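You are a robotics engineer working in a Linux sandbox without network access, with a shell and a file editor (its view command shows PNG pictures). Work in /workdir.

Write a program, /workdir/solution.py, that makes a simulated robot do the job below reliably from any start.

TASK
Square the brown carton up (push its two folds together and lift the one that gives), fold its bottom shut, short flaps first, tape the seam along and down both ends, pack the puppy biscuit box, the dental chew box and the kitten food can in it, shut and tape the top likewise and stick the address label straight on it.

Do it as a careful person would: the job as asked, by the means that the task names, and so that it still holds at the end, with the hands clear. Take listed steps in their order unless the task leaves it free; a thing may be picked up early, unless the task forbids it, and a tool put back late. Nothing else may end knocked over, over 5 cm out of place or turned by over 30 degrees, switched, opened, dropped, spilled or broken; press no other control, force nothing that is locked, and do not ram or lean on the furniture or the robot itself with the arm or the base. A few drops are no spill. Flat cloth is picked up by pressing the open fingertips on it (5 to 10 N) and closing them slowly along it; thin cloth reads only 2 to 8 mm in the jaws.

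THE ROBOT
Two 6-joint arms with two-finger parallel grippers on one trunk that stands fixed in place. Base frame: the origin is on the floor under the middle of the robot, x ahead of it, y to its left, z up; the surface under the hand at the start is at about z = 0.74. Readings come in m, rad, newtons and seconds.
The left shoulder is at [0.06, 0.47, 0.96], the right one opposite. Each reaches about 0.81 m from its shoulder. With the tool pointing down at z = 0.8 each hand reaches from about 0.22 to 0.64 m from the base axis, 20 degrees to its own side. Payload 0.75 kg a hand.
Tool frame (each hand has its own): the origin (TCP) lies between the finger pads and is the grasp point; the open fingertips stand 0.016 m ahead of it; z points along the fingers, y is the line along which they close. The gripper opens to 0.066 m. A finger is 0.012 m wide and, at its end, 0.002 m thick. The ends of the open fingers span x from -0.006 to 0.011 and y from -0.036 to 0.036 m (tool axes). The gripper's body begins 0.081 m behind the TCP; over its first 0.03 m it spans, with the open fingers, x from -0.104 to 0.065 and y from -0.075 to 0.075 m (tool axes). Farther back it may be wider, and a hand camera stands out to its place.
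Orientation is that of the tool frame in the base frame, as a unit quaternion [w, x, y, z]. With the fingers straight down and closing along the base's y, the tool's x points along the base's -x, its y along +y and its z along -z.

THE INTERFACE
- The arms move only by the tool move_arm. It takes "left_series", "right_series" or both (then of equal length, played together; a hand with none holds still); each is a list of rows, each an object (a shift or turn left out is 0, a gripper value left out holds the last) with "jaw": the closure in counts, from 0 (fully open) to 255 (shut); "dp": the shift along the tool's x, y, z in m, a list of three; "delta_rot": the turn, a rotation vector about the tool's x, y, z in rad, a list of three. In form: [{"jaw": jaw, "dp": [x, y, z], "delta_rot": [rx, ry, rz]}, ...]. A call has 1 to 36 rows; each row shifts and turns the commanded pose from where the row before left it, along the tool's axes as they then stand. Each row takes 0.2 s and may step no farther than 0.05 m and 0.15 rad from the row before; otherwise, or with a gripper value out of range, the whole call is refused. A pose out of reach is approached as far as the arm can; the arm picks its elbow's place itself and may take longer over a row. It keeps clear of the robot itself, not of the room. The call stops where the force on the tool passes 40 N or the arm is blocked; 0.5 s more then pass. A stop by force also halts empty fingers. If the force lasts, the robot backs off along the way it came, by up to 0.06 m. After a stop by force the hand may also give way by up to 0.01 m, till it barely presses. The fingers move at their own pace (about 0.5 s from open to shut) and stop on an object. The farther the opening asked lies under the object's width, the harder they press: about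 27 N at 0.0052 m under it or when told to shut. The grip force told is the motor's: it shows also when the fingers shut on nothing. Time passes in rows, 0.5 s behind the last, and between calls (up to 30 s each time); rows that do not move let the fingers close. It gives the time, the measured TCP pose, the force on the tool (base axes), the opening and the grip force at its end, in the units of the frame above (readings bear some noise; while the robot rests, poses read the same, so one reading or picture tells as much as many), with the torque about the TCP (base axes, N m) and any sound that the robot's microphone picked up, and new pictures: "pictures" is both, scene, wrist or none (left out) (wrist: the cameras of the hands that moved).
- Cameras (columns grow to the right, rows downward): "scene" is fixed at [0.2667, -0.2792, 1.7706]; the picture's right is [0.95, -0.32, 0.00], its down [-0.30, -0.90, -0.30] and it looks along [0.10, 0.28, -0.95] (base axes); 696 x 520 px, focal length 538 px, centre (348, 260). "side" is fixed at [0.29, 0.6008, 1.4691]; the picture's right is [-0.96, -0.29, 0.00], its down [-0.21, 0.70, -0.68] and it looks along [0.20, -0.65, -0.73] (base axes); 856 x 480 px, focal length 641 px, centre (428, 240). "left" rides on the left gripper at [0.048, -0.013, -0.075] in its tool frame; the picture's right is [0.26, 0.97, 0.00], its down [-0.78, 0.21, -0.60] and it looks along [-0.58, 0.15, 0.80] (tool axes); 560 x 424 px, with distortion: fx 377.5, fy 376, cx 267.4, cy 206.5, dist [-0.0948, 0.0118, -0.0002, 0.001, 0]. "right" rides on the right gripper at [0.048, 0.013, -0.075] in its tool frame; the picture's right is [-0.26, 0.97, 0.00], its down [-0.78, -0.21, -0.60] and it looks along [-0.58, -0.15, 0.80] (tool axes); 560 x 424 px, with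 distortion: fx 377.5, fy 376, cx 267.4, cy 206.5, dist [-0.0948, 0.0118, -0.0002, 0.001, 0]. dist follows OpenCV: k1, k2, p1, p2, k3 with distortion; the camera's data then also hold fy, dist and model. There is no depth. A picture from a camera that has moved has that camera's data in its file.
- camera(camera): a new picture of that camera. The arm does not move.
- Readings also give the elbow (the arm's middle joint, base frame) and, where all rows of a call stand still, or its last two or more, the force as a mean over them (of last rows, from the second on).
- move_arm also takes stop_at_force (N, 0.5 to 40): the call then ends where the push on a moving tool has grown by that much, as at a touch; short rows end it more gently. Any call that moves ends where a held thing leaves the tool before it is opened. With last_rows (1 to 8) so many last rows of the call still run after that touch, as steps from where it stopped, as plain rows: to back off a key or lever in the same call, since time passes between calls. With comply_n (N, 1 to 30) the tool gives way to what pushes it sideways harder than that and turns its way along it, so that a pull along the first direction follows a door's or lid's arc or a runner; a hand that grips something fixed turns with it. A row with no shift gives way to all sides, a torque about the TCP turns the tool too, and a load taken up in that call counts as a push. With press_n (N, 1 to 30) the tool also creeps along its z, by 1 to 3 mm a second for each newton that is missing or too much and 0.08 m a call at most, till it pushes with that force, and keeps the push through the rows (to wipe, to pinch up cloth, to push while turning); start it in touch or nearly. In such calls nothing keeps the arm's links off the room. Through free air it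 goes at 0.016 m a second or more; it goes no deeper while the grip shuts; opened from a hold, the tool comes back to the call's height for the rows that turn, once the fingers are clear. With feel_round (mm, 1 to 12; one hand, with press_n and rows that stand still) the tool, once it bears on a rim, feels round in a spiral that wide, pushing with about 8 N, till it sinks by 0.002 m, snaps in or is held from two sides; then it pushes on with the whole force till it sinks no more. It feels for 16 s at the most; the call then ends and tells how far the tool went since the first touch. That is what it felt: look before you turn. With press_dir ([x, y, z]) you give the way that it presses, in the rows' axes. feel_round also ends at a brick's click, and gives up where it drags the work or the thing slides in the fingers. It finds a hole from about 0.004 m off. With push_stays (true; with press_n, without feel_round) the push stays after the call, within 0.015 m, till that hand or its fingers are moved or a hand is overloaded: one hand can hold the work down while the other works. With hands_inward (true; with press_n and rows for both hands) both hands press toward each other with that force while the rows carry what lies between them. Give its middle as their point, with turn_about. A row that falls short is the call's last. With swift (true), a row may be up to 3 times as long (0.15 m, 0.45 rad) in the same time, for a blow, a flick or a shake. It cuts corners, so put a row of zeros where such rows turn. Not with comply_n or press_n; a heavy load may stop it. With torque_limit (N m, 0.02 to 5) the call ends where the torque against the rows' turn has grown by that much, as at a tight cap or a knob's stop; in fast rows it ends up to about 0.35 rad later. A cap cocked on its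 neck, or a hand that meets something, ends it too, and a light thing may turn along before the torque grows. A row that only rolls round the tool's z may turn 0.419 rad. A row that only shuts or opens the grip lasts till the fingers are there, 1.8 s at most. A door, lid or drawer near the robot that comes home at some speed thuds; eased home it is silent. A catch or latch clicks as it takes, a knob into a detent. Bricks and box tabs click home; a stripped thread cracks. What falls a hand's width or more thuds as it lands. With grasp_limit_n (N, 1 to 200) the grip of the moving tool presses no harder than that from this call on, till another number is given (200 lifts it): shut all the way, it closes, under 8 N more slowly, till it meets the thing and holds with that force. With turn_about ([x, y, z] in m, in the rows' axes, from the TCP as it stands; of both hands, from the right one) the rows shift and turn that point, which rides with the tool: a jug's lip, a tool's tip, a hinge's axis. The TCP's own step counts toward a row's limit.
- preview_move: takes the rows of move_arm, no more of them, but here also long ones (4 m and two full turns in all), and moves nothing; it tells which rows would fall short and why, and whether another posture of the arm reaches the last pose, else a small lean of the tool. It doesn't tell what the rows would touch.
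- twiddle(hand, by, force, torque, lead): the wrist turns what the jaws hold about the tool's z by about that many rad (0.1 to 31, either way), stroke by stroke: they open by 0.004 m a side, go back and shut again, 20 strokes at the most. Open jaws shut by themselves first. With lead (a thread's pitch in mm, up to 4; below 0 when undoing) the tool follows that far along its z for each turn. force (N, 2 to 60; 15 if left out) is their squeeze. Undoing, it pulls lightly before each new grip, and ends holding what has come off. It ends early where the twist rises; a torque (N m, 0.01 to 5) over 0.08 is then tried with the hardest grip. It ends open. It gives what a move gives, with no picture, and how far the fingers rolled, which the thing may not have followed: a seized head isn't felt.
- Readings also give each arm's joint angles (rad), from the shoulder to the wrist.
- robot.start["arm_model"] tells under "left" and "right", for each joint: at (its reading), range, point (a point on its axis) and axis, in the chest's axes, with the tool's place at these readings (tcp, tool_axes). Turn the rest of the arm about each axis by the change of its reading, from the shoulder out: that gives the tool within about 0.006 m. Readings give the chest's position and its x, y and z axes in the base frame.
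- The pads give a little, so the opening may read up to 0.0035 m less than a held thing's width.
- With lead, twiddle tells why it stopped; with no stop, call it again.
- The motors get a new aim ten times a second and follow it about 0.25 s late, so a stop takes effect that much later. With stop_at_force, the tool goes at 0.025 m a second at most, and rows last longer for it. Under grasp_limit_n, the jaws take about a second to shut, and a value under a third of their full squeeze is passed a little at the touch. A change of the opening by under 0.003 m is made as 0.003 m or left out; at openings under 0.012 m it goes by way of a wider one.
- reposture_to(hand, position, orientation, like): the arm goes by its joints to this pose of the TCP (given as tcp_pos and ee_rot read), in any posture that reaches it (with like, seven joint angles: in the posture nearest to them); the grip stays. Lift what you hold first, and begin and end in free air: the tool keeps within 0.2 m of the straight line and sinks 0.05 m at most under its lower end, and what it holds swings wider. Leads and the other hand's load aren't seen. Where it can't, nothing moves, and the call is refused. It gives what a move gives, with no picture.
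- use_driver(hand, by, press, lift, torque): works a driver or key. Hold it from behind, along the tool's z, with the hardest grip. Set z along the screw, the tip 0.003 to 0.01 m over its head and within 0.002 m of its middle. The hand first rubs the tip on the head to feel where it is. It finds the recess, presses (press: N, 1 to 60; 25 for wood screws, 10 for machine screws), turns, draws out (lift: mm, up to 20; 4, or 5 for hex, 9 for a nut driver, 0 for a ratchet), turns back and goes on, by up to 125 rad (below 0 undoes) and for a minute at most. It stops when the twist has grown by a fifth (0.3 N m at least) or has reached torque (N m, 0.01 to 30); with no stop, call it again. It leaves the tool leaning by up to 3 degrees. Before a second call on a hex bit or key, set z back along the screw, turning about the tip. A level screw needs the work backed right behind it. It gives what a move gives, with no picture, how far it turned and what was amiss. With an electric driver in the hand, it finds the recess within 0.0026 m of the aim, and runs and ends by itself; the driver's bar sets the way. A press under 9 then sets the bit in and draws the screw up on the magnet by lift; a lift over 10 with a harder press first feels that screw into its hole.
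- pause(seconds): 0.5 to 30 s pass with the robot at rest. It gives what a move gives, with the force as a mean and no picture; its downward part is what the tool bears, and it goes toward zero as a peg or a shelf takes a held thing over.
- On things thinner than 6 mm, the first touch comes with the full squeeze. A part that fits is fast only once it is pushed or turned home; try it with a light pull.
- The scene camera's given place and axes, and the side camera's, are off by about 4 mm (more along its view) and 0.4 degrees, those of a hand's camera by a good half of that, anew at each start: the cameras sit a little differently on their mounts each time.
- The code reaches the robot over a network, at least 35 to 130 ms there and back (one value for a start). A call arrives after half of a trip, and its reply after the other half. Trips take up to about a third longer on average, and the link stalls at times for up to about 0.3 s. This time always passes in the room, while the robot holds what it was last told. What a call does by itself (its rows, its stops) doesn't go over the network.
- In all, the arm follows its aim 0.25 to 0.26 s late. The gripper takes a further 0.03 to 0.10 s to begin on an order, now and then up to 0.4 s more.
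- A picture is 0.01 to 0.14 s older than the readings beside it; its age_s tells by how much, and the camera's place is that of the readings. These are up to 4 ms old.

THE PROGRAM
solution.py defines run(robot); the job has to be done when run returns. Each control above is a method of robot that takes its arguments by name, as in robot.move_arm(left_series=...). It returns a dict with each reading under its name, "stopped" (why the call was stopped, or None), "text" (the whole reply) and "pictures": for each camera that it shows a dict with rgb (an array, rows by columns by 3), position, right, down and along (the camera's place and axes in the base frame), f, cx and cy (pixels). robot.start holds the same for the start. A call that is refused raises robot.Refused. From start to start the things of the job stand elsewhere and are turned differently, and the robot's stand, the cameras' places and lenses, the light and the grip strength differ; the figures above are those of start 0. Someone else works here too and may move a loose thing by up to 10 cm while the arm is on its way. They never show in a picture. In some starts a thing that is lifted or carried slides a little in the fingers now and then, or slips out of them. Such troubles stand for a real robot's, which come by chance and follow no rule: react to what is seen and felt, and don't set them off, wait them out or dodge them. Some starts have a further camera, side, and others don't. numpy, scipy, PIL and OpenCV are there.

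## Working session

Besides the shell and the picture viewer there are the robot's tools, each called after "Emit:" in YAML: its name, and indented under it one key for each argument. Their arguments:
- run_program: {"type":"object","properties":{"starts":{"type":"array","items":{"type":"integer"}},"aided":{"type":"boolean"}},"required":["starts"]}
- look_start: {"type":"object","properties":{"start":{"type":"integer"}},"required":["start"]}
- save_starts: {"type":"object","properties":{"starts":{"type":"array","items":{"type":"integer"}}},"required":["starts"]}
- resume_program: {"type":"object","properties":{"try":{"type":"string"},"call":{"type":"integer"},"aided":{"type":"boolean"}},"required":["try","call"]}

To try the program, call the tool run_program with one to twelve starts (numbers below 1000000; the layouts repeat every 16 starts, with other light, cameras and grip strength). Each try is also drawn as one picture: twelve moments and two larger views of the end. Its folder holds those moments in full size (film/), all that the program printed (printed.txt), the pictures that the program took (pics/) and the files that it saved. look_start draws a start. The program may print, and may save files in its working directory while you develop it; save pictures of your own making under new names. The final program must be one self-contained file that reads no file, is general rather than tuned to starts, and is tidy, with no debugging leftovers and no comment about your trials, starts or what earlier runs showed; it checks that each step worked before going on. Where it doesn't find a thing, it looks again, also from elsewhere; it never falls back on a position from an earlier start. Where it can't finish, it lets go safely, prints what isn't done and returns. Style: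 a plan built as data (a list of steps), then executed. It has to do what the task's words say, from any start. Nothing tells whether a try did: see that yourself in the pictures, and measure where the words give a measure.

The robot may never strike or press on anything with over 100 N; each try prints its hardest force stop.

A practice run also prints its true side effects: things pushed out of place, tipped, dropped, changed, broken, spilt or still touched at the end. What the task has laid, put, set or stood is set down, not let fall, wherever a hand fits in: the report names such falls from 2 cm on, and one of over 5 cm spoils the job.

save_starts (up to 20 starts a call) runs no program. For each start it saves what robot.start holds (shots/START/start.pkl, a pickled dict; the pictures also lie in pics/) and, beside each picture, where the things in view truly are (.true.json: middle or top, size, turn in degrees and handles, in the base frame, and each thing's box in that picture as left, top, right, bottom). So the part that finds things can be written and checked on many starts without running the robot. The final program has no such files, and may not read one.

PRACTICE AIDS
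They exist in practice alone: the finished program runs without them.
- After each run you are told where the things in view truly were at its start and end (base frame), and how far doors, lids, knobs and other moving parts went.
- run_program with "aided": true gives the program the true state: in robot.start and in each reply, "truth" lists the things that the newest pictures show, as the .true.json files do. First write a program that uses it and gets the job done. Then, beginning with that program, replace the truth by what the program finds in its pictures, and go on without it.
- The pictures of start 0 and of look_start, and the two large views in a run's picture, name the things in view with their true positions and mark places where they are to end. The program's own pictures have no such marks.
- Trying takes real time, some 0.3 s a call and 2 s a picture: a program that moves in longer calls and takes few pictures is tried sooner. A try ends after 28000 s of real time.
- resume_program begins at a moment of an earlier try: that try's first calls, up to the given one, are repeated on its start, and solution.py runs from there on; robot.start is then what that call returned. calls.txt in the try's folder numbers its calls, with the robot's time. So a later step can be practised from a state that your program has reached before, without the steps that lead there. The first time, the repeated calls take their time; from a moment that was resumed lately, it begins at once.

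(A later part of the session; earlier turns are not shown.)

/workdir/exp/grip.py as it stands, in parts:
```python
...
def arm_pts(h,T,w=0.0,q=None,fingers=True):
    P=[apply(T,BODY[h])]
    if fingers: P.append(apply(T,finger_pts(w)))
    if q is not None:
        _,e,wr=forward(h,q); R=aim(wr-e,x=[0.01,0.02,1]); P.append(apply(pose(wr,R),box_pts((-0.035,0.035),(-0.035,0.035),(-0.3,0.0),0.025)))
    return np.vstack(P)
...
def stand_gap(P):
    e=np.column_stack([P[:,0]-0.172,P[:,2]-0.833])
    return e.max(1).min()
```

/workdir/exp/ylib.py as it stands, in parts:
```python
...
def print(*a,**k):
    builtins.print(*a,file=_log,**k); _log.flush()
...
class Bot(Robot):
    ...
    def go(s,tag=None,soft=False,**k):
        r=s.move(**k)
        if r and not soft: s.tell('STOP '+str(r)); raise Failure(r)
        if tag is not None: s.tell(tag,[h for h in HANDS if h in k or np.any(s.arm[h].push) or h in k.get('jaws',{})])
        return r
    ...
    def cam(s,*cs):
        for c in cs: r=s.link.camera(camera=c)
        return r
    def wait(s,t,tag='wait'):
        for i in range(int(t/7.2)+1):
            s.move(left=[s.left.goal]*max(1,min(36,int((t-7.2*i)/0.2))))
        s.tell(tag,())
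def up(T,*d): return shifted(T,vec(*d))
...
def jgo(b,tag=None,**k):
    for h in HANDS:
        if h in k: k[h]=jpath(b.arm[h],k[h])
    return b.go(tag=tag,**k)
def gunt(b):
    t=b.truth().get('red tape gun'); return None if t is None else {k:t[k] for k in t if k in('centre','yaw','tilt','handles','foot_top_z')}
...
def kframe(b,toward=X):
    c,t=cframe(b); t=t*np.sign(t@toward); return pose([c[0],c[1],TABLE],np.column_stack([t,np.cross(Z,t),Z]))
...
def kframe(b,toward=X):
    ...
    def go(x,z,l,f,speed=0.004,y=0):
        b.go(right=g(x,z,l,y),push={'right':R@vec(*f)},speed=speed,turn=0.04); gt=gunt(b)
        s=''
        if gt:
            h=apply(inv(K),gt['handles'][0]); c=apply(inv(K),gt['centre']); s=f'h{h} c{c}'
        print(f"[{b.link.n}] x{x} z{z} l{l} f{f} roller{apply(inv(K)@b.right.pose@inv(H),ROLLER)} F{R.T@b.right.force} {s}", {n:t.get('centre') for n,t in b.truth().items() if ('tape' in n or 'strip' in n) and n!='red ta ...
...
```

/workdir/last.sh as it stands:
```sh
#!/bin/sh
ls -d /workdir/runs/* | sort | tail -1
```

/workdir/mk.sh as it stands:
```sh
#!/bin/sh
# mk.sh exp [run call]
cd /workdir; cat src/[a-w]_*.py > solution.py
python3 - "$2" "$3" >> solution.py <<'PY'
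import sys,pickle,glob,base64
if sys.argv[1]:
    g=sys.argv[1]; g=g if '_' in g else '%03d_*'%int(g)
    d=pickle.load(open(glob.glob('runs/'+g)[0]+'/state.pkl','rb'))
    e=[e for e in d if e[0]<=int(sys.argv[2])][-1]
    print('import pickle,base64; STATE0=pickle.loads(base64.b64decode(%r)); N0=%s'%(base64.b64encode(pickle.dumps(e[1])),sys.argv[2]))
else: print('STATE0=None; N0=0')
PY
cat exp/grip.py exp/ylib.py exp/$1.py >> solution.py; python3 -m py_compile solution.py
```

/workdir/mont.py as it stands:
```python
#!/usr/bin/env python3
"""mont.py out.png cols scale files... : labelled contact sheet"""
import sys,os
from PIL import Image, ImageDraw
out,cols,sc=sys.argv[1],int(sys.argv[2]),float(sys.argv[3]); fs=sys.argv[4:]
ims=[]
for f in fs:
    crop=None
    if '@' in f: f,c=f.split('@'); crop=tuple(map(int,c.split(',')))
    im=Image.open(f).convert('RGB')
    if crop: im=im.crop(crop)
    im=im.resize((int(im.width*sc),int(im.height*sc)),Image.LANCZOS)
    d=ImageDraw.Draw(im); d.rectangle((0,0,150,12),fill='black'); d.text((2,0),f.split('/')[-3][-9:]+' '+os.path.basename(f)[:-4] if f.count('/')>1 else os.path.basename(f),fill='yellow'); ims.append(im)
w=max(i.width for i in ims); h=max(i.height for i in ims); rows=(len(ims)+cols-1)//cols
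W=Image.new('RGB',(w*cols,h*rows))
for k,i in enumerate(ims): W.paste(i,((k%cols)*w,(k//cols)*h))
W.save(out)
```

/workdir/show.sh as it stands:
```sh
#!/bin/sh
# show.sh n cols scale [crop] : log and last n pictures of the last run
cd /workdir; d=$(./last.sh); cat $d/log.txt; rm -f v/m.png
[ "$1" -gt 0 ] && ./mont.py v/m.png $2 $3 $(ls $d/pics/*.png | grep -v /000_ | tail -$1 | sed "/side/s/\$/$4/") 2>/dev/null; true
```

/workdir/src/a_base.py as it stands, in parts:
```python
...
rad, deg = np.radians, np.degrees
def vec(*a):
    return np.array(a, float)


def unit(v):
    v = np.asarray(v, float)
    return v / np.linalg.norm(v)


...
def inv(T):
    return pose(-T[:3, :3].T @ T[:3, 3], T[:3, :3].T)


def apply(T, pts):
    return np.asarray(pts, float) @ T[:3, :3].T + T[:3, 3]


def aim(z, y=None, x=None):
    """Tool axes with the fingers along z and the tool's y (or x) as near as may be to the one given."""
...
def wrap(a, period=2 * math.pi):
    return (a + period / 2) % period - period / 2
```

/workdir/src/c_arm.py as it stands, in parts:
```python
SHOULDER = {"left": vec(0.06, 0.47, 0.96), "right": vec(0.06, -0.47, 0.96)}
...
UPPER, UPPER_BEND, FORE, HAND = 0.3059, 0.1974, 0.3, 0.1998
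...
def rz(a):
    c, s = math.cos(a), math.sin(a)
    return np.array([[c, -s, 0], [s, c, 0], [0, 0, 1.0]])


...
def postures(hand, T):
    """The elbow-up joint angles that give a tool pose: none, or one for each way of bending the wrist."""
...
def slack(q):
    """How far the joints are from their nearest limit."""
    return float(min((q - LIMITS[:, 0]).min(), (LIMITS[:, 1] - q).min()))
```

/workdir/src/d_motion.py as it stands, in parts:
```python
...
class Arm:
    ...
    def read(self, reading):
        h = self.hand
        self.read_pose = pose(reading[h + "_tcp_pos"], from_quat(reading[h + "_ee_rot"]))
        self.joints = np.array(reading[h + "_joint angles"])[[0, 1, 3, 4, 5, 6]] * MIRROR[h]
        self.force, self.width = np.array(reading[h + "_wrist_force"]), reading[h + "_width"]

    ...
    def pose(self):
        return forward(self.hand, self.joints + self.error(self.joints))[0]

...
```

View /workdir/v/m.png

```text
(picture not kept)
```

```bash
cd /workdir; cat exp/off.py; cat > /tmp/r1.py <<'EOF'
exec(open('/workdir/exp/off.py').read())
ROLLER=vec(0.238,-0.031,0)
def gun_at(roller,lead,travel):
    t=unit(travel); u=-Z*math.cos(lead)-t*math.sin(lead); w=np.cross(-Z,-t); v=np.cross(w,u)
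    R=np.column_stack([u,v,w]); return pose(np.asarray(roller)-R@ROLLER,R)
H=pose([0.049,0.001,-0.014],aim([0.566,0,-0.824],x=-X))
K=pose([0.399,-0.138,0.74],rz(rad(-23)))
for x,z,l in [(0.1365,0.13,-20),(0.1365,0.13,-8),(0.12,0.2,10),(0.05,0.2,30),(-0.05,0.2,30),(-0.12,0.2,15),(-0.12,0.2,30),(-0.12,0.2,45),(-0.1365,0.189,60),(-0.1365,0.189,75),(-0.1365,0.13,60),(-0.1365,0.13,75),(-0.1365,0.13,90),(-0.15,0.11,40),(-0.16,0.11,20)]:
    T=gun_at(apply(K,[x,0,z]),rad(l),-K[:3,0])@H
    ps=postures('right',T)
    print(x,z,l,T[:3,3],[q.round(2) for q in ps], stand_gap(arm_pts('right',T,0.02,ps[0])).round(3) if ps else '')
EOF
python3 /tmp/r1.py
```

```text
# offline helpers
import sys,pickle,glob
sys.path.insert(0,'/workdir/exp')
for f in ('a_base','b_cam','c_arm','d_motion'): exec(open(f'/workdir/src/{f}.py').read())
np.set_printoptions(suppress=True,precision=4,linewidth=200)
def mount(h):
    s=1 if h=='left' else -1
    u,_,vt=np.linalg.svd(np.array([[0.2588*s,0.9659,0],[-0.776,0.208*s,-0.596],[-0.5757,0.1543*s,0.803]]).T)
    return pose([0.048,-0.013*s,-0.075],u@vt)
M0={'left':pose(vec(-1.1,0.06,-3.96)/1000,rot(vec(4.52,4.09,-1.12)/1000)),'right':pose(vec(4.02,-0.16,2.78)/1000,rot(vec(-2.23,-2.13,2.25)/1000))}
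def wview(v,h):
    V=View(v['pic']); V.T=v['T']@mount(h)@M0[h]; return V
def ortho(V,z,x0,x1,y0,y1,res=0.0005,grid=0.01):
    xs=np.arange(x0,x1,res); ys=np.arange(y1,y0,-res)
    P=np.stack(np.broadcast_arrays(xs[None],ys[:,None],z),-1); m=V.project(P).astype(np.float32)
    im=cv2.remap(V.rgb,m[...,0],m[...,1],cv2.INTER_CUBIC)
    if grid:
        for x in np.arange(math.ceil(x0/grid)*grid,x1,grid):
            for y in np.arange(math.ceil(y0/grid)*grid,y1,grid):
                big=abs(round(x/0.05)*0.05-x)<1e-6 and abs(round(y/0.05)*0.05-y)<1e-6
                c=(int(round((x-x0)/res)),int(round((y1-y)/res)))
                cv2.circle(im,c,2 if big else 0,(0,255,255),-1)
                if big: cv2.putText(im,f'{x:.2f},{y:.2f}',c,0,0.3,(0,255,255))
    return im
def save(im,f='/workdir/v/m.png'): cv2.imwrite(f,im[...,::-1])
def tri(obs):
    A=np.zeros((3,3)); b=np.zeros(3)
    for V,px in obs:
        d=unit(V.rays(px)); M=np.eye(3)-np.outer(d,d); A+=M; b+=M@V.T[:3,3]
    p=np.linalg.solve(A,b); return p,[float(np.linalg.norm(V.project(p)-px).round(1)) for V,px in obs]
exec(open('/workdir/exp/grip.py').read())
0.1365 0.13 -20 [ 0.6173 -0.2155  1.0367] [array([0.16, 0.68, 0.93, 0.99, 1.27, 2.14]), array([ 0.16,  0.68,  0.93, -2.15, -1.27, -1.01])] 0.28
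0.1365 0.13 -8 [ 0.5835 -0.2011  1.0527] [array([0.23, 0.47, 1.22, 0.95, 1.06, 1.95]), array([ 0.23,  0.47,  1.22, -2.19, -1.06, -1.19])] 0.302
0.12 0.2 10 [ 0.5137 -0.1715  1.1317] [array([0.39, 0.14, 1.44, 0.75, 0.84, 1.97]), array([ 0.39,  0.14,  1.44, -2.39, -0.84, -1.17])] 0.268
0.05 0.2 30 [ 0.389  -0.1186  1.1197] [array([ 0.81, -0.16,  1.89,  0.08,  0.35,  2.44]), array([ 0.81, -0.16,  1.89, -3.06, -0.35, -0.7 ])] 0.246
-0.05 0.2 30 [ 0.297  -0.0795  1.1197] [array([ 1.14, -0.23,  1.96, -0.63,  0.45, -3.02]), array([ 1.14, -0.23,  1.96,  2.51, -0.45,  0.12])] 0.246
-0.12 0.2 15 [ 0.2774 -0.0712  1.1308] [array([ 1.12, -0.23,  1.89, -0.21,  0.51,  3.08]), array([ 1.12, -0.23,  1.89,  2.93, -0.51, -0.06])] 0.26
-0.12 0.2 30 [ 0.2325 -0.0521  1.1197] [array([ 1.38, -0.2 ,  1.94, -0.89,  0.62, -2.68]), array([ 1.38, -0.2 ,  1.94,  2.25, -0.62,  0.46])] 0.246
-0.12 0.2 45 [ 0.1918 -0.0348  1.0963] [array([ 1.59, -0.11,  1.97, -1.28,  0.82, -2.42]), array([ 1.59, -0.11,  1.97,  1.86, -0.82,  0.72])] 0.219
-0.1365 0.189 60 [ 0.1429 -0.0141  1.0512] [array([ 1.78,  0.09,  1.98, -1.51,  1.07, -2.27]), array([ 1.78,  0.09,  1.98,  1.63, -1.07,  0.87])] 0.16
-0.1365 0.189 75 [ 0.1184 -0.0037  1.0088] [array([ 1.86,  0.29,  1.98, -1.65,  1.25, -2.24]), array([ 1.86,  0.29,  1.98,  1.5 , -1.25,  0.9 ])] 0.107
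-0.1365 0.13 60 [ 0.1429 -0.0141  0.9922] [array([ 1.78,  0.21,  2.06, -1.61,  1.06, -2.05]), array([ 1.78,  0.21,  2.06,  1.53, -1.06,  1.09])] 0.101
-0.1365 0.13 75 [ 0.1184 -0.0037  0.9498] [array([ 1.86,  0.43,  2.01, -1.7 ,  1.27, -2.06]), array([ 1.86,  0.43,  2.01,  1.44, -1.27,  1.08])] 0.048
-0.1365 0.13 90 [0.1048 0.0021 0.902 ] [array([ 1.9 ,  0.66,  1.94, -1.78,  1.45, -2.09]), array([ 1.9 ,  0.66,  1.94,  1.36, -1.45,  1.05])] -0.006
-0.15 0.11 40 [ 0.1771 -0.0286  1.0154] [array([ 1.62,  0.01,  2.11, -1.48,  0.76, -2.02]), array([ 1.62,  0.01,  2.11,  1.66, -0.76,  1.12])] 0.141
-0.16 0.11 20 [ 0.2254 -0.0491  1.0385] [array([ 1.34, -0.14,  2.13, -1.09,  0.39, -2.27]), array([ 1.34, -0.14,  2.13,  2.05, -0.39,  0.87])] 0.167
```

```bash
cd /workdir; cat > /tmp/r2.py <<'EOF'
exec(open('/workdir/exp/off.py').read())
ROLLER=vec(0.238,-0.031,0)
def gun_at(roller,lead,travel):
    t=unit(travel); u=-Z*math.cos(lead)-t*math.sin(lead); w=np.cross(-Z,-t); v=np.cross(w,u)
    R=np.column_stack([u,v,w]); return pose(np.asarray(roller)-R@ROLLER,R)
way=np.array([(0.15,0.13,-15),(0.1365,0.19,-15),(0.12,0.2,15),(0.05,0.2,25),(-0.12,0.2,25),(-0.1365,0.189,65),(-0.1365,0.13,70),(-0.16,0.11,20)])
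way=np.vstack([np.linspace(a,b,5,endpoint=False) for a,b in zip(way,way[1:])])
def ev(H,c,az):
    K=pose([*c,0.74],rz(rad(az))); best=(-9,None)
    Ts=[gun_at(apply(K,[x,0,z]),rad(l),-K[:3,0])@H for x,z,l in way]
    P=[postures('right',T) for T in Ts]
    if not all(P): return None
    reach=max(np.linalg.norm(T[:3,3]-HAND*T[:3,2]-SHOULDER['right']) for T in Ts)
    for k in (0,1):
        q=P[0][k]; Q=[q]
        for ps in P[1:]:
            q=min((q+wrap(p-q) for p in ps),key=lambda p:np.abs(p-q).sum()); Q.append(q)
        Q=np.array(Q); s=min(slack(q) for q in Q)
        if s>best[0]: best=(s,k,np.abs(Q[:,4]).min(),reach)
    return best
for sx in (-1,1):
    H=pose([0.049,0.001,-0.014],aim([0.566,0,-0.824],x=sx*X))
    print('x=',sx)
    for az in (30,15,0,-15,-30,-45,-60,-75,-90,-105):
        o=''
        for c in [(0.40,-0.05),(0.40,-0.14),(0.40,-0.23),(0.46,-0.05),(0.46,-0.14),(0.46,-0.23),(0.40,-0.32),(0.46,-0.32)]:
            r=ev(H,c,az); o+='       --        |' if r is None else f'{r[0]:5.2f} {r[1]} {r[2]:.2f} {r[3]:.2f}|'
        print(f'{az:4d}',o)
EOF
python3 /tmp/r2.py
```

```text
x= -1
  30        --        |       --        |       --        |       --        |       --        |       --        |       --        |       --        |
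  15        --        |       --        |       --        |       --        |       --        |       --        |       --        |       --        |
   0        --        |       --        |       --        |       --        |       --        |       --        |       --        |       --        |
 -15        --        |       --        |-1.40 0 0.38 0.60|       --        |       --        |       --        |-1.44 0 0.40 0.60|       --        |
 -30 -0.99 0 0.48 0.57|-1.15 0 0.41 0.55|-1.25 0 0.43 0.54|       --        |-1.12 0 0.42 0.60|-1.28 0 0.41 0.59|-1.37 0 0.54 0.55|-1.40 0 0.35 0.60|
 -45        --        |-1.12 0 0.48 0.52|-1.23 0 0.44 0.48|       --        |-1.04 0 0.49 0.53|-1.15 0 0.42 0.53|-1.26 0 0.46 0.50|-1.24 0 0.43 0.55|
 -60        --        |       --        |-1.21 0 0.50 0.52|       --        |       --        |-1.13 0 0.49 0.53|-1.29 0 0.49 0.44|-1.21 0 0.44 0.49|
 -75        --        |       --        |-1.16 0 0.53 0.60|       --        |       --        |       --        |-1.28 0 0.54 0.52|-1.19 0 0.50 0.53|
 -90        --        |       --        |       --        |       --        |       --        |       --        |-1.24 0 0.59 0.59|       --        |
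-105        --        |       --        |       --        |       --        |       --        |       --        |       --        |       --        |
x= 1
  30        --        |       --        |       --        |       --        |       --        |       --        |       --        |       --        |
  15        --        |       --        |       --        |       --        |       --        |       --        |       --        |       --        |
   0        --        |       --        |       --        |       --        |       --        |       --        |       --        |       --        |
 -15        --        |       --        | 0.45 0 0.38 0.60|       --        |       --        |       --        | 0.27 0 0.40 0.60|       --        |
 -30  0.51 0 0.48 0.57| 0.72 0 0.41 0.55| 0.74 0 0.43 0.54|       --        | 0.43 0 0.42 0.60| 0.46 0 0.41 0.59| 0.56 0 0.54 0.55| 0.36 0 0.35 0.60|
 -45        --        | 0.47 0 0.48 0.52| 0.72 0 0.44 0.48|       --        | 0.48 0 0.49 0.53| 0.73 0 0.42 0.53| 0.79 0 0.46 0.50| 0.71 0 0.43 0.55|
 -60        --        |       --        | 0.46 0 0.50 0.52|       --        |       --        | 0.45 0 0.49 0.53| 0.71 0 0.49 0.44| 0.70 0 0.44 0.49|
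 -75        --        |       --        |-0.02 0 0.53 0.60|       --        |       --        |       --        | 0.48 0 0.54 0.52| 0.43 0 0.50 0.53|
 -90        --        |       --        |       --        |       --        |       --        |       --        | 0.13 0 0.59 0.59|       --        |
-105        --        |       --        |       --        |       --        |       --        |       --        |       --        |       --        |
```

```bash
cd /workdir; cat > /tmp/r3.py <<'EOF'
exec(open('/workdir/exp/off.py').read())
import json
for s in range(16):
    g=None
    for f in glob.glob(f'/workdir/shots/{s}/pics/*.true.json'):
        d=json.load(open(f)); d=d if isinstance(d,list) else d.get('things',d)
        for t in d:
            if t['name']=='red tape gun': g=t
    if g is None: print(s,None); continue
    G=pose(g['handles'][0],rz(rad(g['yaw']))); o=''
    for th in (15,35,50):
        t=rad(th); H=pose([0.056,0,-0.009],aim(vec(math.sin(t),0,-math.cos(t)),x=X))
        o+=str(postures('right',G@H)[0].round(2))
    print(s,g['handles'][0],g['yaw'],o)
EOF
python3 /tmp/r3.py; ls runs/0[0-4]*/ -d | tr '\n' ' '; grep -l getgun exp/*.py; grep -l "0.382" exp/*.py
```

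```text
0 None
1 None
2 None
3 None
4 None
5 None
6 None
7 None
8 None
9 None
10 None
11 None
12 None
13 None
14 None
15 None
runs/002_start0/ runs/003_start0/ runs/004_start0/ runs/005_start0/ runs/006_start0/ runs/007_start0/ runs/008_start0/ runs/009_start0/ runs/010_start0/ runs/011_start0/ runs/012_start0/ runs/013_start0/ runs/014_start0/ runs/015_start0/ runs/016_start0/ runs/017_start0/ runs/018_start0/ runs/019_start0/ runs/019_start1/ runs/020_start0/ runs/021_start0/ runs/021_start6/ runs/022_start0/ runs/023_start0/ runs/024_start0/ runs/025_start0/ runs/026_start0/ runs/027_start0/ runs/028_start0/ runs/029_start0/ runs/030_start0/ runs/031_start0/ runs/032_start0/ runs/033_start0/ runs/034_start0/ runs/035_start0/ runs/036_start0/ runs/037_start0/ runs/038_start0/ runs/039_start0/ runs/040_start0/ runs/041_start0/ runs/042_start0/ runs/043_start0/ runs/044_start0/ runs/045_start0/ runs/046_start0/ runs/047_start0/ runs/048_start0/ runs/049_start0/ exp/e51.py
exp/e53.py
exp/ylib.py
exp/e3.py
exp/e31.py
exp/e32.py
exp/ylib.py
```

```bash
cd /workdir; ls shots/0 shots/0/pics; python3 -c "
import json,glob
d=json.load(open(glob.glob('shots/3/pics/*scene.true.json')[0]+'')); print(str(d)[:900])"; grep -l "tape gun" shots/*/pics/*.true.json | wc -l
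```

```text
shots/0:
pics
start.pkl

shots/0/pics:
000_left.json
000_left.png
000_left.true.json
000_right.json
000_right.png
000_right.true.json
000_scene.json
000_scene.png
000_scene.true.json
000_side.json
000_side.png
000_side.true.json
{'time_s': 0.0, 'things': [{'name': 'brown carton', 'centre': [0.373, -0.189, 0.742], 'size': [0.24, 0.101, 0.004], 'yaw': -88.0, 'tilt': 0, 'foot_top_z': [0.74, 0.743]}, {'name': 'puppy biscuit box', 'centre': [0.408, 0.07, 0.759], 'size': [0.105, 0.052, 0.038], 'yaw': -117.0, 'tilt': 0, 'foot_top_z': [0.74, 0.778], 'box': [362, 234, 412, 280]}, {'name': 'brown carton inside', 'top': [0.328, -0.191, 0.828], 'size': [0.228, 0.158], 'yaw': -88.0}, {'name': 'dental chew box', 'centre': [0.319, 0.175, 0.756], 'size': [0.08, 0.045, 0.032], 'yaw': -173.0, 'tilt': 0, 'foot_top_z': [0.74, 0.772], 'box': [425, 210, 447, 246]}, {'name': 'kitten food can', 'centre': [0.293, 0.07, 0.759], 'size': [0.056, 0.056, 0.038], 'yaw': -81.0, 'tilt': 0, 'foot_top_z': [0.74, 0.778], 'box': [382, 200, 400, 224]}, {'name': 'address label', 'centre': [0.544, 0.124, 0.815], 'size': [0.076, 0.114, 0.0], 'yaw': -95
0
```

```bash
cd /workdir; python3 -c "
import json,glob,collections
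c=collections.Counter()
for f in glob.glob('shots/*/pics/*.true.json'):
    for t in json.load(open(f))['things']: c[t['name']]+=1
print([k for k in c if 'gun' in k or 'tape' in k], len(c))
"; ./mont.py v/m.png 4 0.5 $(for s in 0 1 2 3 4 5 6 7 8 9 10 11 12 13 14 15; do echo shots/$s/pics/000_scene.png; done)
```

```text
[] 24
```

View /workdir/v/m.png

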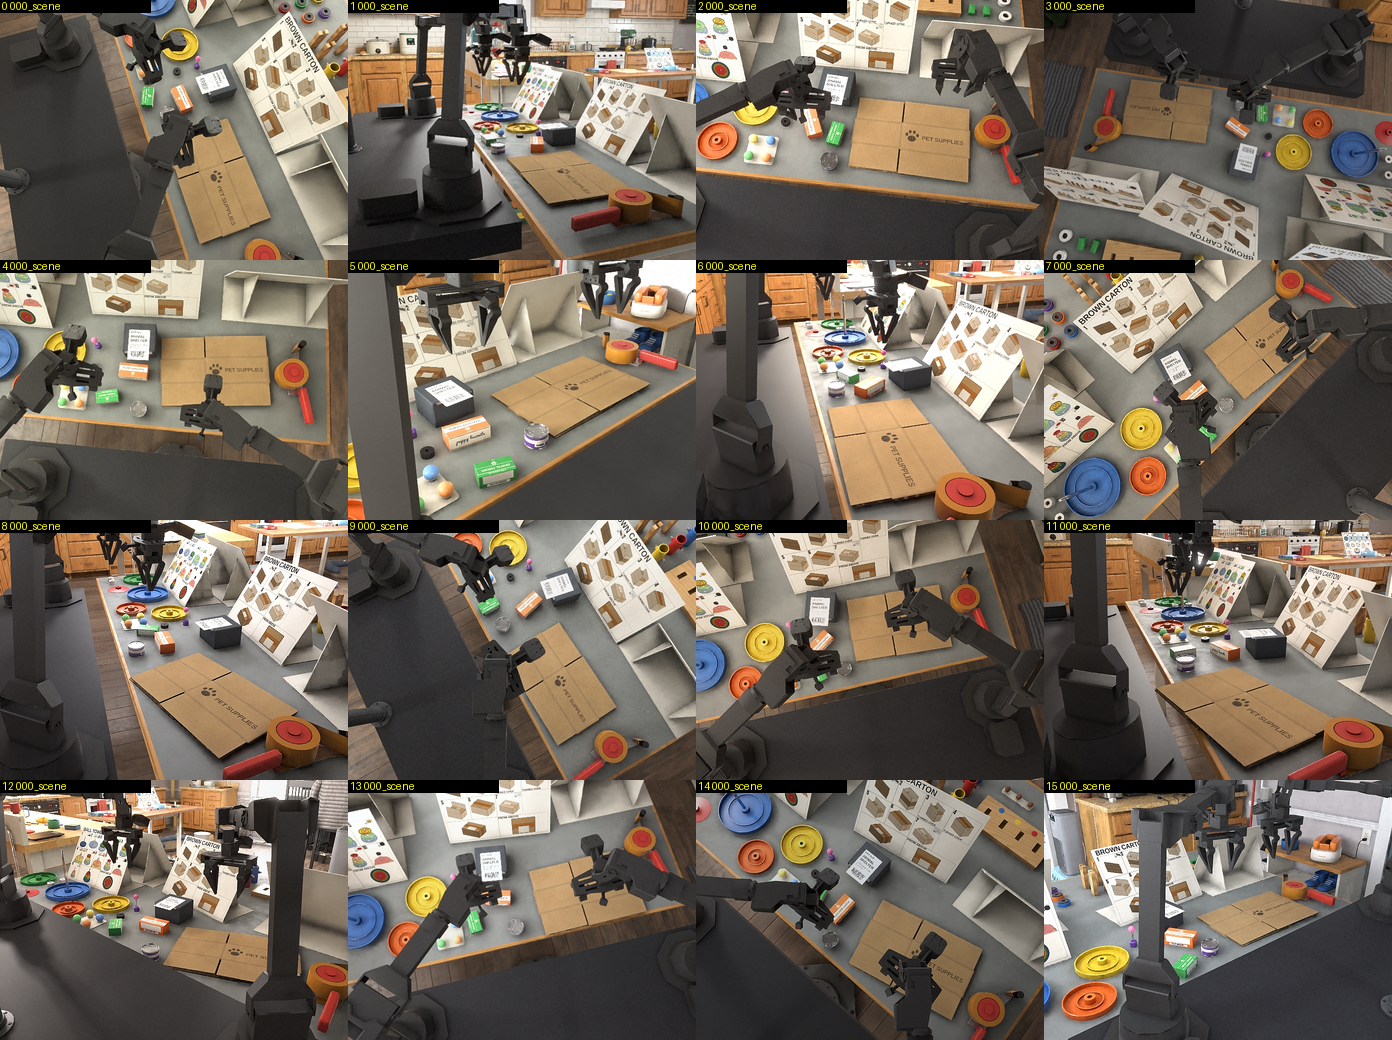

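```bash
cd /workdir; cat > /tmp/r3.py <<'EOF'
exec(open('/workdir/exp/off.py').read())
for h,yaw in [((0.382,-0.541),5),((0.32,-0.53),-20),((0.32,-0.53),0),((0.32,-0.53),25),((0.42,-0.53),-20),((0.42,-0.53),25),((0.35,-0.48),0)]:
    G=pose([*h,0.769],rz(rad(yaw))); o=''
    for th in (15,35,50):
        t=rad(th); H=pose([0.056,0,-0.009],aim(vec(math.sin(t),0,-math.cos(t)),x=X))
        o+=str(postures('right',G@H)[0].round(2))
    print(h,yaw,o)
EOF
python3 /tmp/r3.py; cat exp/e31.py exp/e32.py | head -60; cat runs/070_start0/log.txt | tail -22
```

```text
(0.382, -0.541) 5 [-0.21  0.42  2.17  0.26  0.31  2.61][-0.28  0.43  2.39  2.44  0.33  0.36][-0.34  0.54  2.49  2.67  0.77  0.07]
(0.32, -0.53) -20 [-0.23  0.31  2.41 -0.19  0.16 -2.83][-0.19  0.36  2.62 -2.94  0.45 -0.06][-0.16  0.54  2.72 -2.97  0.99  0.03]
(0.32, -0.53) 0 [-0.22  0.31  2.41  0.34  0.17  2.59][-0.29  0.36  2.62  2.76  0.46  0.1 ][-0.35  0.54  2.71  2.82  0.97 -0.04]
(0.32, -0.53) 25 [-0.22  0.31  2.41  0.66  0.26  1.86][-0.39  0.37  2.57  2.05  0.5   0.31][-0.53  0.53  2.62  2.18  0.88 -0.01]
(0.42, -0.53) -20 [-0.17  0.49  2.03 -0.13  0.37 -2.84][-0.13  0.47  2.27 -2.57  0.23 -0.38][-0.1   0.56  2.38 -2.84  0.68 -0.08]
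(0.42, -0.53) 25 [-0.16  0.49  2.03  0.36  0.43  2.24][-0.27  0.49  2.22  1.72  0.39  0.8 ][-0.36  0.58  2.31  2.15  0.71  0.28]
(0.35, -0.48) 0 [-0.03  0.35  2.32  0.04  0.2   3.07][-0.04  0.38  2.54  3.08  0.39  0.02][-0.05  0.53  2.65  3.09  0.91 -0.  ]
def main(b):
    cal0(b)
    for h in HANDS: b.anchor(h)
    G=pose([0.382,-0.541,0.769],rz(rad(5))); u,v,w=G[:3,:3].T
    p=rad(45); z=math.cos(p)*u-math.sin(p)*w
    R=aim(z,x=-w)   # block up
    T=pose(apply(G,[0.03,0,-0.008]),R); print(postures('right',T))
    jgo(b,None,right=up(T,0,0,0.09),left=pose([0.35,0.25,1.0],aim(-Z,y=Y)),jaws={'right':0.05})
    b.go('down',right=T,speed=0.012)
    b.go(jaws={'right':0},right=[T]*6); b.tell('shut',('right',)); print(b.reading['right_finger_force'])
    b.cam('right'); 
    H=inv(T)@G; b.mem['H']=H
    # stand it up about the nose
    nose=apply(G,[0.245,-0.03,-0.029])
    P=[]
    for a in range(10,91,10):
        Q=pose(nose+vec(-0.0015*a,0,0.0003*a),rot(v*rad(a)))@pose(-nose); P.append(Q@T)
    b.right.load=(0.3,apply(H,[0.12,0.02,0]))
    b.go('30',right=P[:3],speed=0.015); b.cam('side','right'); print(gunt(b))
    b.right.load=(0.45,apply(H,[0.12,0.02,0]))
    b.go('60',right=P[3:6],speed=0.015); b.cam('side','right'); print(gunt(b))
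def main(b):
    cal0(b)
    for h in HANDS: b.anchor(h)
    G=pose([0.382,-0.541,0.769],rz(rad(5))); u,v,w=G[:3,:3].T
    t=rad(15); H=pose([0.056,0,-0.009],aim(vec(math.sin(t),0,-math.cos(t)),x=-X)); b.mem['H']=H
    T=G@H
    jgo(b,None,right=up(T,0,0,0.09),left=pose([0.35,0.1,1.0],aim([0,-0.6,-1],x=[0,-1,0])),jaws={'right':0.04})
    b.go('down',right=T,speed=0.012)
    b.go(jaws={'right':0},right=[T]*6); b.tell('shut',('right',)); print(b.reading['right_finger_force'])
    b.cam('right','side'); print(names(b))
    b.right.load=(0.2,apply(inv(H),[0.12,0.02,0]))
    b.go('lift',right=up(T,0,0,0.01),speed=0.005)
    b.right.load=(0.45,apply(inv(H),[0.12,0.02,0]))
    b.go('lift',right=up(T,0,0,0.04),speed=0.005); b.wait(1); b.cam('right','side'); print(names(b), b.reading['right_moment'])
    b.go('lift',right=up(T,0,0.02,0.16),speed=0.01); b.wait(1); b.cam('right','side'); print(names(b), b.reading['right_moment'])
    b.go('turn',right=gun_at([0.5,-0.3,0.82],0,-X)@H,speed=0.012,turn=0.06); b.wait(1); b.cam('right','side','scene','left'); print(names(b)); b.tell('hang')
      l tip[ 0.321 -0.092  0.929] e[ 1.  4. -3.] r[ 0.7 -0.1  0.2] F[0.6 0.7 9. ] w0.066
      r tip[ 0.389 -0.159  0.937] e[-2. -1.  6.] r[ 0.4 -0.3  0.2] F[-0.3 -0.1 19. ] w0.0
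[214] 0.192 t=521.9 C[0.365, -0.218, 0.876] yaw-23.0 tilt90 bbf=90.3 btf=-1.7 bw=90.1 fbf=90.3 ftf=2.9 lbf=90.0 lw=89.9 rbf=90.0 
      l tip[ 0.321 -0.092  0.928] e[ 2.  4. -4.] r[ 0.8 -0.2  0.2] F[ 0.8 -2.2 22.2] w0.066
      r tip[ 0.389 -0.159  0.937] e[-2. -1.  6.] r[ 0.4 -0.3  0.2] F[-0.8 -0.7 18.1] w0.0
[215] right off t=523.3 C[0.365, -0.218, 0.876] yaw-23.0 tilt90 bbf=90.3 btf=-1.7 bw=90.1 fbf=90.3 ftf=2.9 lbf=90.0 lw=89.9 rbf=90.0 
      l tip[ 0.321 -0.092  0.928] e[ 2.  4. -4.] r[ 0.8 -0.3  0.2] F[ 1.3 -0.1 24.6] w0.066
      r tip[ 0.391 -0.17   0.965] e[-1. -2.  3.] r[ 0.1 -0.1 -0.1] F[ 0.4 -0.1 -2.4] w0.0
[225] wait t=541.1 C[0.365, -0.218, 0.876] yaw-23.0 tilt90 bbf=90.3 btf=-1.6 bw=90.1 fbf=90.3 ftf=2.8 lbf=90.0 lw=89.9 rbf=90.0 
[226] lift t=544.3 C[0.365, -0.218, 0.876] yaw-23.0 tilt90 bbf=90.3 btf=-1.6 bw=90.1 fbf=90.3 ftf=2.8 lbf=90.0 lw=89.9 rbf=90.0 
      l tip[ 0.321 -0.092  0.929] e[ 2.  4. -3.] r[ 0.7 -0.4  0.2] F[ 1.8 -1.  24.6] w0.066
      r tip[ 0.444 -0.519  0.91 ] e[ 2. -3.  5.] r[ 0.2 -0.8  0. ] F[ 0.7  0.3 -7.1] w0.0218
[227] wait t=545.9 C[0.365, -0.218, 0.876] yaw-23.0 tilt90 bbf=90.3 btf=-1.6 bw=90.1 fbf=90.3 ftf=2.8 lbf=90.0 lw=89.9 rbf=90.0 
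[228] turn t=553.8 C[0.365, -0.218, 0.876] yaw-23.0 tilt90 bbf=90.3 btf=-1.6 bw=90.1 fbf=90.3 ftf=2.8 lbf=90.0 lw=89.9 rbf=90.0 
      l tip[ 0.321 -0.092  0.93 ] e[ 2.  4. -2.] r[ 0.7 -0.5  0.2] F[ 1.3 -0.4 24.3] w0.066
      r tip[ 0.53  -0.358  1.002] e[-1. -2.  4.] r[-0.3 -0.5  0.5] F[ 5.3 -0.7 -5.5] w0.0218
[229] wait t=555.4 C[0.365, -0.218, 0.876] yaw-23.0 tilt90 bbf=90.3 btf=-1.6 bw=90.1 fbf=90.3 ftf=2.8 lbf=90.0 lw=89.9 rbf=90.0 
{'centre': [0.547, -0.371, 0.959], 'yaw': 90.0, 'tilt': 109, 'foot_top_z': [0.805, 1.114], 'handles': [[0.529, -0.401, 1.048]]}
[[-0.012  1.    -0.004  0.53 ]
 [ 0.262  0.007  0.965 -0.373]
 [ 0.965  0.011 -0.262  1.007]
 [ 0.     0.     0.     1.   ]]
```

```bash
cd /workdir; cat >> exp/ylib.py <<'EOF'
def gunfit(b):
    "tool pose in the gun frame, from the truth (gun turned only about the tool's y)"
    g=gunt(b)
    if g is None: return None
    T=b.right.pose; h=apply(inv(T),g['handles'][0]); c=apply(inv(T),g['centre']); d=c-h
    return f"h{h} d{d} theta {deg(math.atan2(d[2],abs(d[0]))):.1f}"
def getgun2(b,th=40,u0=0.056):
    G=pose([0.382,-0.541,0.769],rz(rad(5)))
    t=rad(th); H=pose([u0,0,-0.009],aim(vec(math.sin(t),0,-math.cos(t)),x=X)); T=G@H
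    jgo(b,None,right=up(T,0.03,0,0.25),jaws={'right':0.04}); b.go(right=up(T,0,0,0.05)); b.go('at',right=T,speed=0.012); print(b.right.q)
    b.go(jaws={'right':0},right=[T]*6); b.cam('right'); print(gunfit(b))
    b.right.load=(0.2,apply(inv(H),[0.12,0.02,0])); b.go(right=up(T,0,0,0.01),speed=0.005)
    b.right.load=(0.45,apply(inv(H),[0.12,0.02,0])); b.go(right=up(T,0,0,0.04),speed=0.005); b.wait(1); print(gunfit(b))
    b.go('lift',right=up(T,0,0.02,0.22),speed=0.01); b.wait(1); print(gunfit(b)); b.cam('side')
    return H
EOF
cat > exp/e57.py <<'EOF'
def main(b):
    b.mem['K']=kframe(b)
    H=getgun2(b)
    jgo(b,'turn',right=gun_at([0.5,-0.38,0.84],0,-X)@H,speed=0.012,turn=0.06); b.wait(1); print(gunfit(b),gunt(b),b.right.pose)
    b.cam('side','scene','right')
EOF
./mk.sh e57 70 216
```

```text
(no output)
```

Emit:
resume_program:
  try: "runs/070_start0"
  call: 217
  aided: true

```text
start 0: the program ran to its end; ended at 587 s after 20 calls; force stops 0; side effects: wj carton back bottom is still touched; wj carton front bottom is still touched; wj gun is still touched; picture: runs/074_start0/film.png
truly, at the start (base frame, m): brown carton middle [0.46, -0.113, 0.742], turned -90.0 degrees; puppy biscuit box middle [0.445, 0.137, 0.759], turned -86.0 degrees; brown carton inside top [0.415, -0.113, 0.828], turned -90.0 degrees; dental chew box middle [0.316, 0.192, 0.756], turned 68.0 degrees; kitten food can middle [0.369, 0.095, 0.759], turned -88.0 degrees; address label middle [0.575, 0.147, 0.815], turned -90.0 degrees; brown carton left bottom flap middle [0.37, -0.077, 0.749], turned to 0.0 degrees (shut 90.0, open 0.0); brown carton front bottom flap middle [0.366, -0.113, 0.742], turned to 0.0 degrees (shut 90.0, open 0.0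); brown carton left wall middle [0.46, -0.077, 0.749], turned to 2.0 degrees (shut 90.0, open 0.0); orange ball middle [0.327, 0.301, 0.762], turned -90.0 degrees; brown carton back bottom flap middle [0.366, -0.282, 0.752], turned to 0.0 degrees (shut 90.0, open 0.0); blue ball middle [0.389, 0.301, 0.762], turned -90.0 degrees; brown carton back wall middle [0.46, -0.282, 0.752], turned to 178.0 degrees (shut 90.0, open 0.0); brown carton left top flap middle [0.55, -0.077, 0.749], turned to 0.0 degrees (shut 90.0, open 0.0); brown carton front top flap middle [0.554, -0.113, 0.742], turned to 0.0 degrees (shut 90.0, open 0.0); thumb nut middle [0.47, 0.27, 0.747], turned -90.0 degrees
truly, at the end (base frame, m): brown carton middle [0.365, -0.218, 0.876], turned -22.0 degrees; puppy biscuit box middle [0.434, 0.099, 0.759], turned -87.0 degrees; brown carton inside top [0.399, -0.138, 0.921], turned -22.0 degrees; dental chew box middle [0.316, 0.192, 0.756], turned 68.0 degrees; kitten food can middle [0.369, 0.095, 0.759], turned -88.0 degrees; address label middle [0.575, 0.147, 0.815], turned -90.0 degrees; brown carton left bottom flap middle [0.326, -0.108, 0.923], turned to 90.0 degrees (shut 90.0, open 0.0); brown carton left wall middle [0.286, -0.091, 0.876], turned to 89.9 degrees (shut 90.0, open 0.0); red tape gun middle [0.549, -0.378, 0.978], turned 89.0 degrees; brown carton back bottom flap middle [0.416, -0.098, 0.927], turned to 90.3 degrees (shut 90.0, open 0.0); brown carton front bottom flap middle [0.382, -0.178, 0.927], turned to 90.3 degrees (shut 90.0, open 0.0); brown carton back wall middle [0.432, -0.058, 0.876], turned to 90.1 degrees (shut 90.0, open 0.0); brown carton left top flap middle [0.286, -0.091, 0.786], turned to -0.0 degrees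 (shut 90.0, open 0.0); brown carton right bottom flap middle [0.471, -0.168, 0.923], turned to 90.0 degrees (shut 90.0, open 0.0); brown carton back top flap middle [0.433, -0.057, 0.783], turned to -1.6 degrees (shut 90.0, open 0.0); brown carton front top flap middle [0.366, -0.216, 0.783], turned to 2.8 degrees (shut 90.0, open 0.0)
truly, parts that move: brown carton left bottom flap turns from 90 (shut) to 0 (open) degrees: 0 at the start, 0 to 90 on the way, 90 at the end; brown carton front bottom flap turns from 90 (shut) to 0 (open) degrees: 0 at the start, 0 to 90.3 on the way, 90.3 at the end; brown carton left wall turns from 90 (shut) to 0 (open) degrees: 2 at the start, 2 to 89.9 on the way, 89.9 at the end; brown carton back bottom flap turns from 90 (shut) to 0 (open) degrees: 0 at the start, 0 to 90.3 on the way, 90.3 at the end; brown carton back wall turns from 90 (shut) to 0 (open) degrees: 178 at the start, 90.1 to 178 on the way, 90.1 at the end; brown carton left top flap turns from 90 (shut) to 0 (open) degrees: 0 at the start, 0 to 0 on the way, -0 at the end; brown carton front top flap turns from 90 (shut) to 0 (open) degrees: 0 at the start, 0 to 2.9 on the way, 2.8 at the end; brown carton right bottom flap turns from 90 (shut) to 0 (open) degrees: 87.4 at the start, 87.4 to 90 on the way, 90 at the end
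```

```bash
cd /workdir; ./show.sh 5 3 0.65 @200,0,856,480
```

```text
[220] at t=545.1 C[0.365, -0.218, 0.876] yaw-23.0 tilt90 bbf=90.3 btf=-1.7 bw=90.1 fbf=90.3 ftf=2.8 lbf=90.0 lw=89.9 rbf=90.0 rw=89.9 
      l tip[ 0.321 -0.092  0.929] e[ 2.  4. -3.] r[ 0.7 -0.4  0.2] F[ 1.8 -0.2 24.6] w0.066
      r tip[ 0.446 -0.538  0.75 ] e[-2. -3.  2.] r[ 0.   0.  -0.4] F[-2.2  0.1  2.8] w0.0401
[-0.3    0.454  2.431  2.575  0.469  0.213]
h[-0.037  0.002 -0.04 ] d[ 0.071 -0.018  0.06 ] theta 40.0
[225] wait t=551.8 C[0.365, -0.218, 0.876] yaw-23.0 tilt90 bbf=90.3 btf=-1.7 bw=90.1 fbf=90.3 ftf=2.8 lbf=90.0 lw=89.9 rbf=90.0 rw=89.9 
h[-0.028  0.002 -0.045] d[ 0.061 -0.016  0.071] theta 49.5
[226] lift t=556.4 C[0.365, -0.218, 0.876] yaw-23.0 tilt90 bbf=90.3 btf=-1.7 bw=90.1 fbf=90.3 ftf=2.8 lbf=90.0 lw=89.9 rbf=90.0 rw=89.9 
      l tip[ 0.321 -0.092  0.93 ] e[ 2.  4. -2.] r[ 0.7 -0.5  0.2] F[ 0.8 -0.5 23.7] w0.066
      r tip[ 0.45  -0.517  0.975] e[ 2. -2.  7.] r[ 0.1 -0.8 -0.2] F[ 0.8 -0.7 -5.8] w0.0218
[227] wait t=558.1 C[0.365, -0.218, 0.876] yaw-23.0 tilt90 bbf=90.3 btf=-1.7 bw=90.1 fbf=90.3 ftf=2.8 lbf=90.0 lw=89.9 rbf=90.0 rw=89.9 
h[-0.027  0.002 -0.044] d[ 0.06  -0.016  0.071] theta 49.7
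[232] turn t=585.0 C[0.365, -0.218, 0.876] yaw-22.0 tilt90 bbf=90.3 btf=-1.6 bw=90.1 fbf=90.3 ftf=2.8 lbf=90.0 lw=89.9 rbf=90.0 
      l tip[ 0.321 -0.092  0.93 ] e[ 2.  4. -2.] r[ 0.7 -0.5  0.2] F[ 2.   0.4 24.4] w0.066
      r tip[ 0.532 -0.36   1.013] e[ 1. -2.  1.] r[-0.  -0.4  0.3] F[-5.   0.  -3.8] w0.0218
[233] wait t=586.6 C[0.365, -0.218, 0.876] yaw-22.0 tilt90 bbf=90.3 btf=-1.6 bw=90.1 fbf=90.3 ftf=2.8 lbf=90.0 lw=89.9 rbf=90.0 
h[-0.022 -0.    -0.045] d[ 0.061 -0.016  0.071] theta 49.2 {'centre': [0.549, -0.378, 0.978], 'yaw': 89.0, 'tilt': 99, 'foot_top_z': [0.821, 1.134], 'handles': [[0.532, -0.393, 1.07]]} [[ 0.009 -1.     0.002  0.532]
 [-0.643 -0.005  0.766 -0.373]
 [-0.766 -0.008 -0.643  1.024]
 [ 0.     0.     0.     1.   ]]
```

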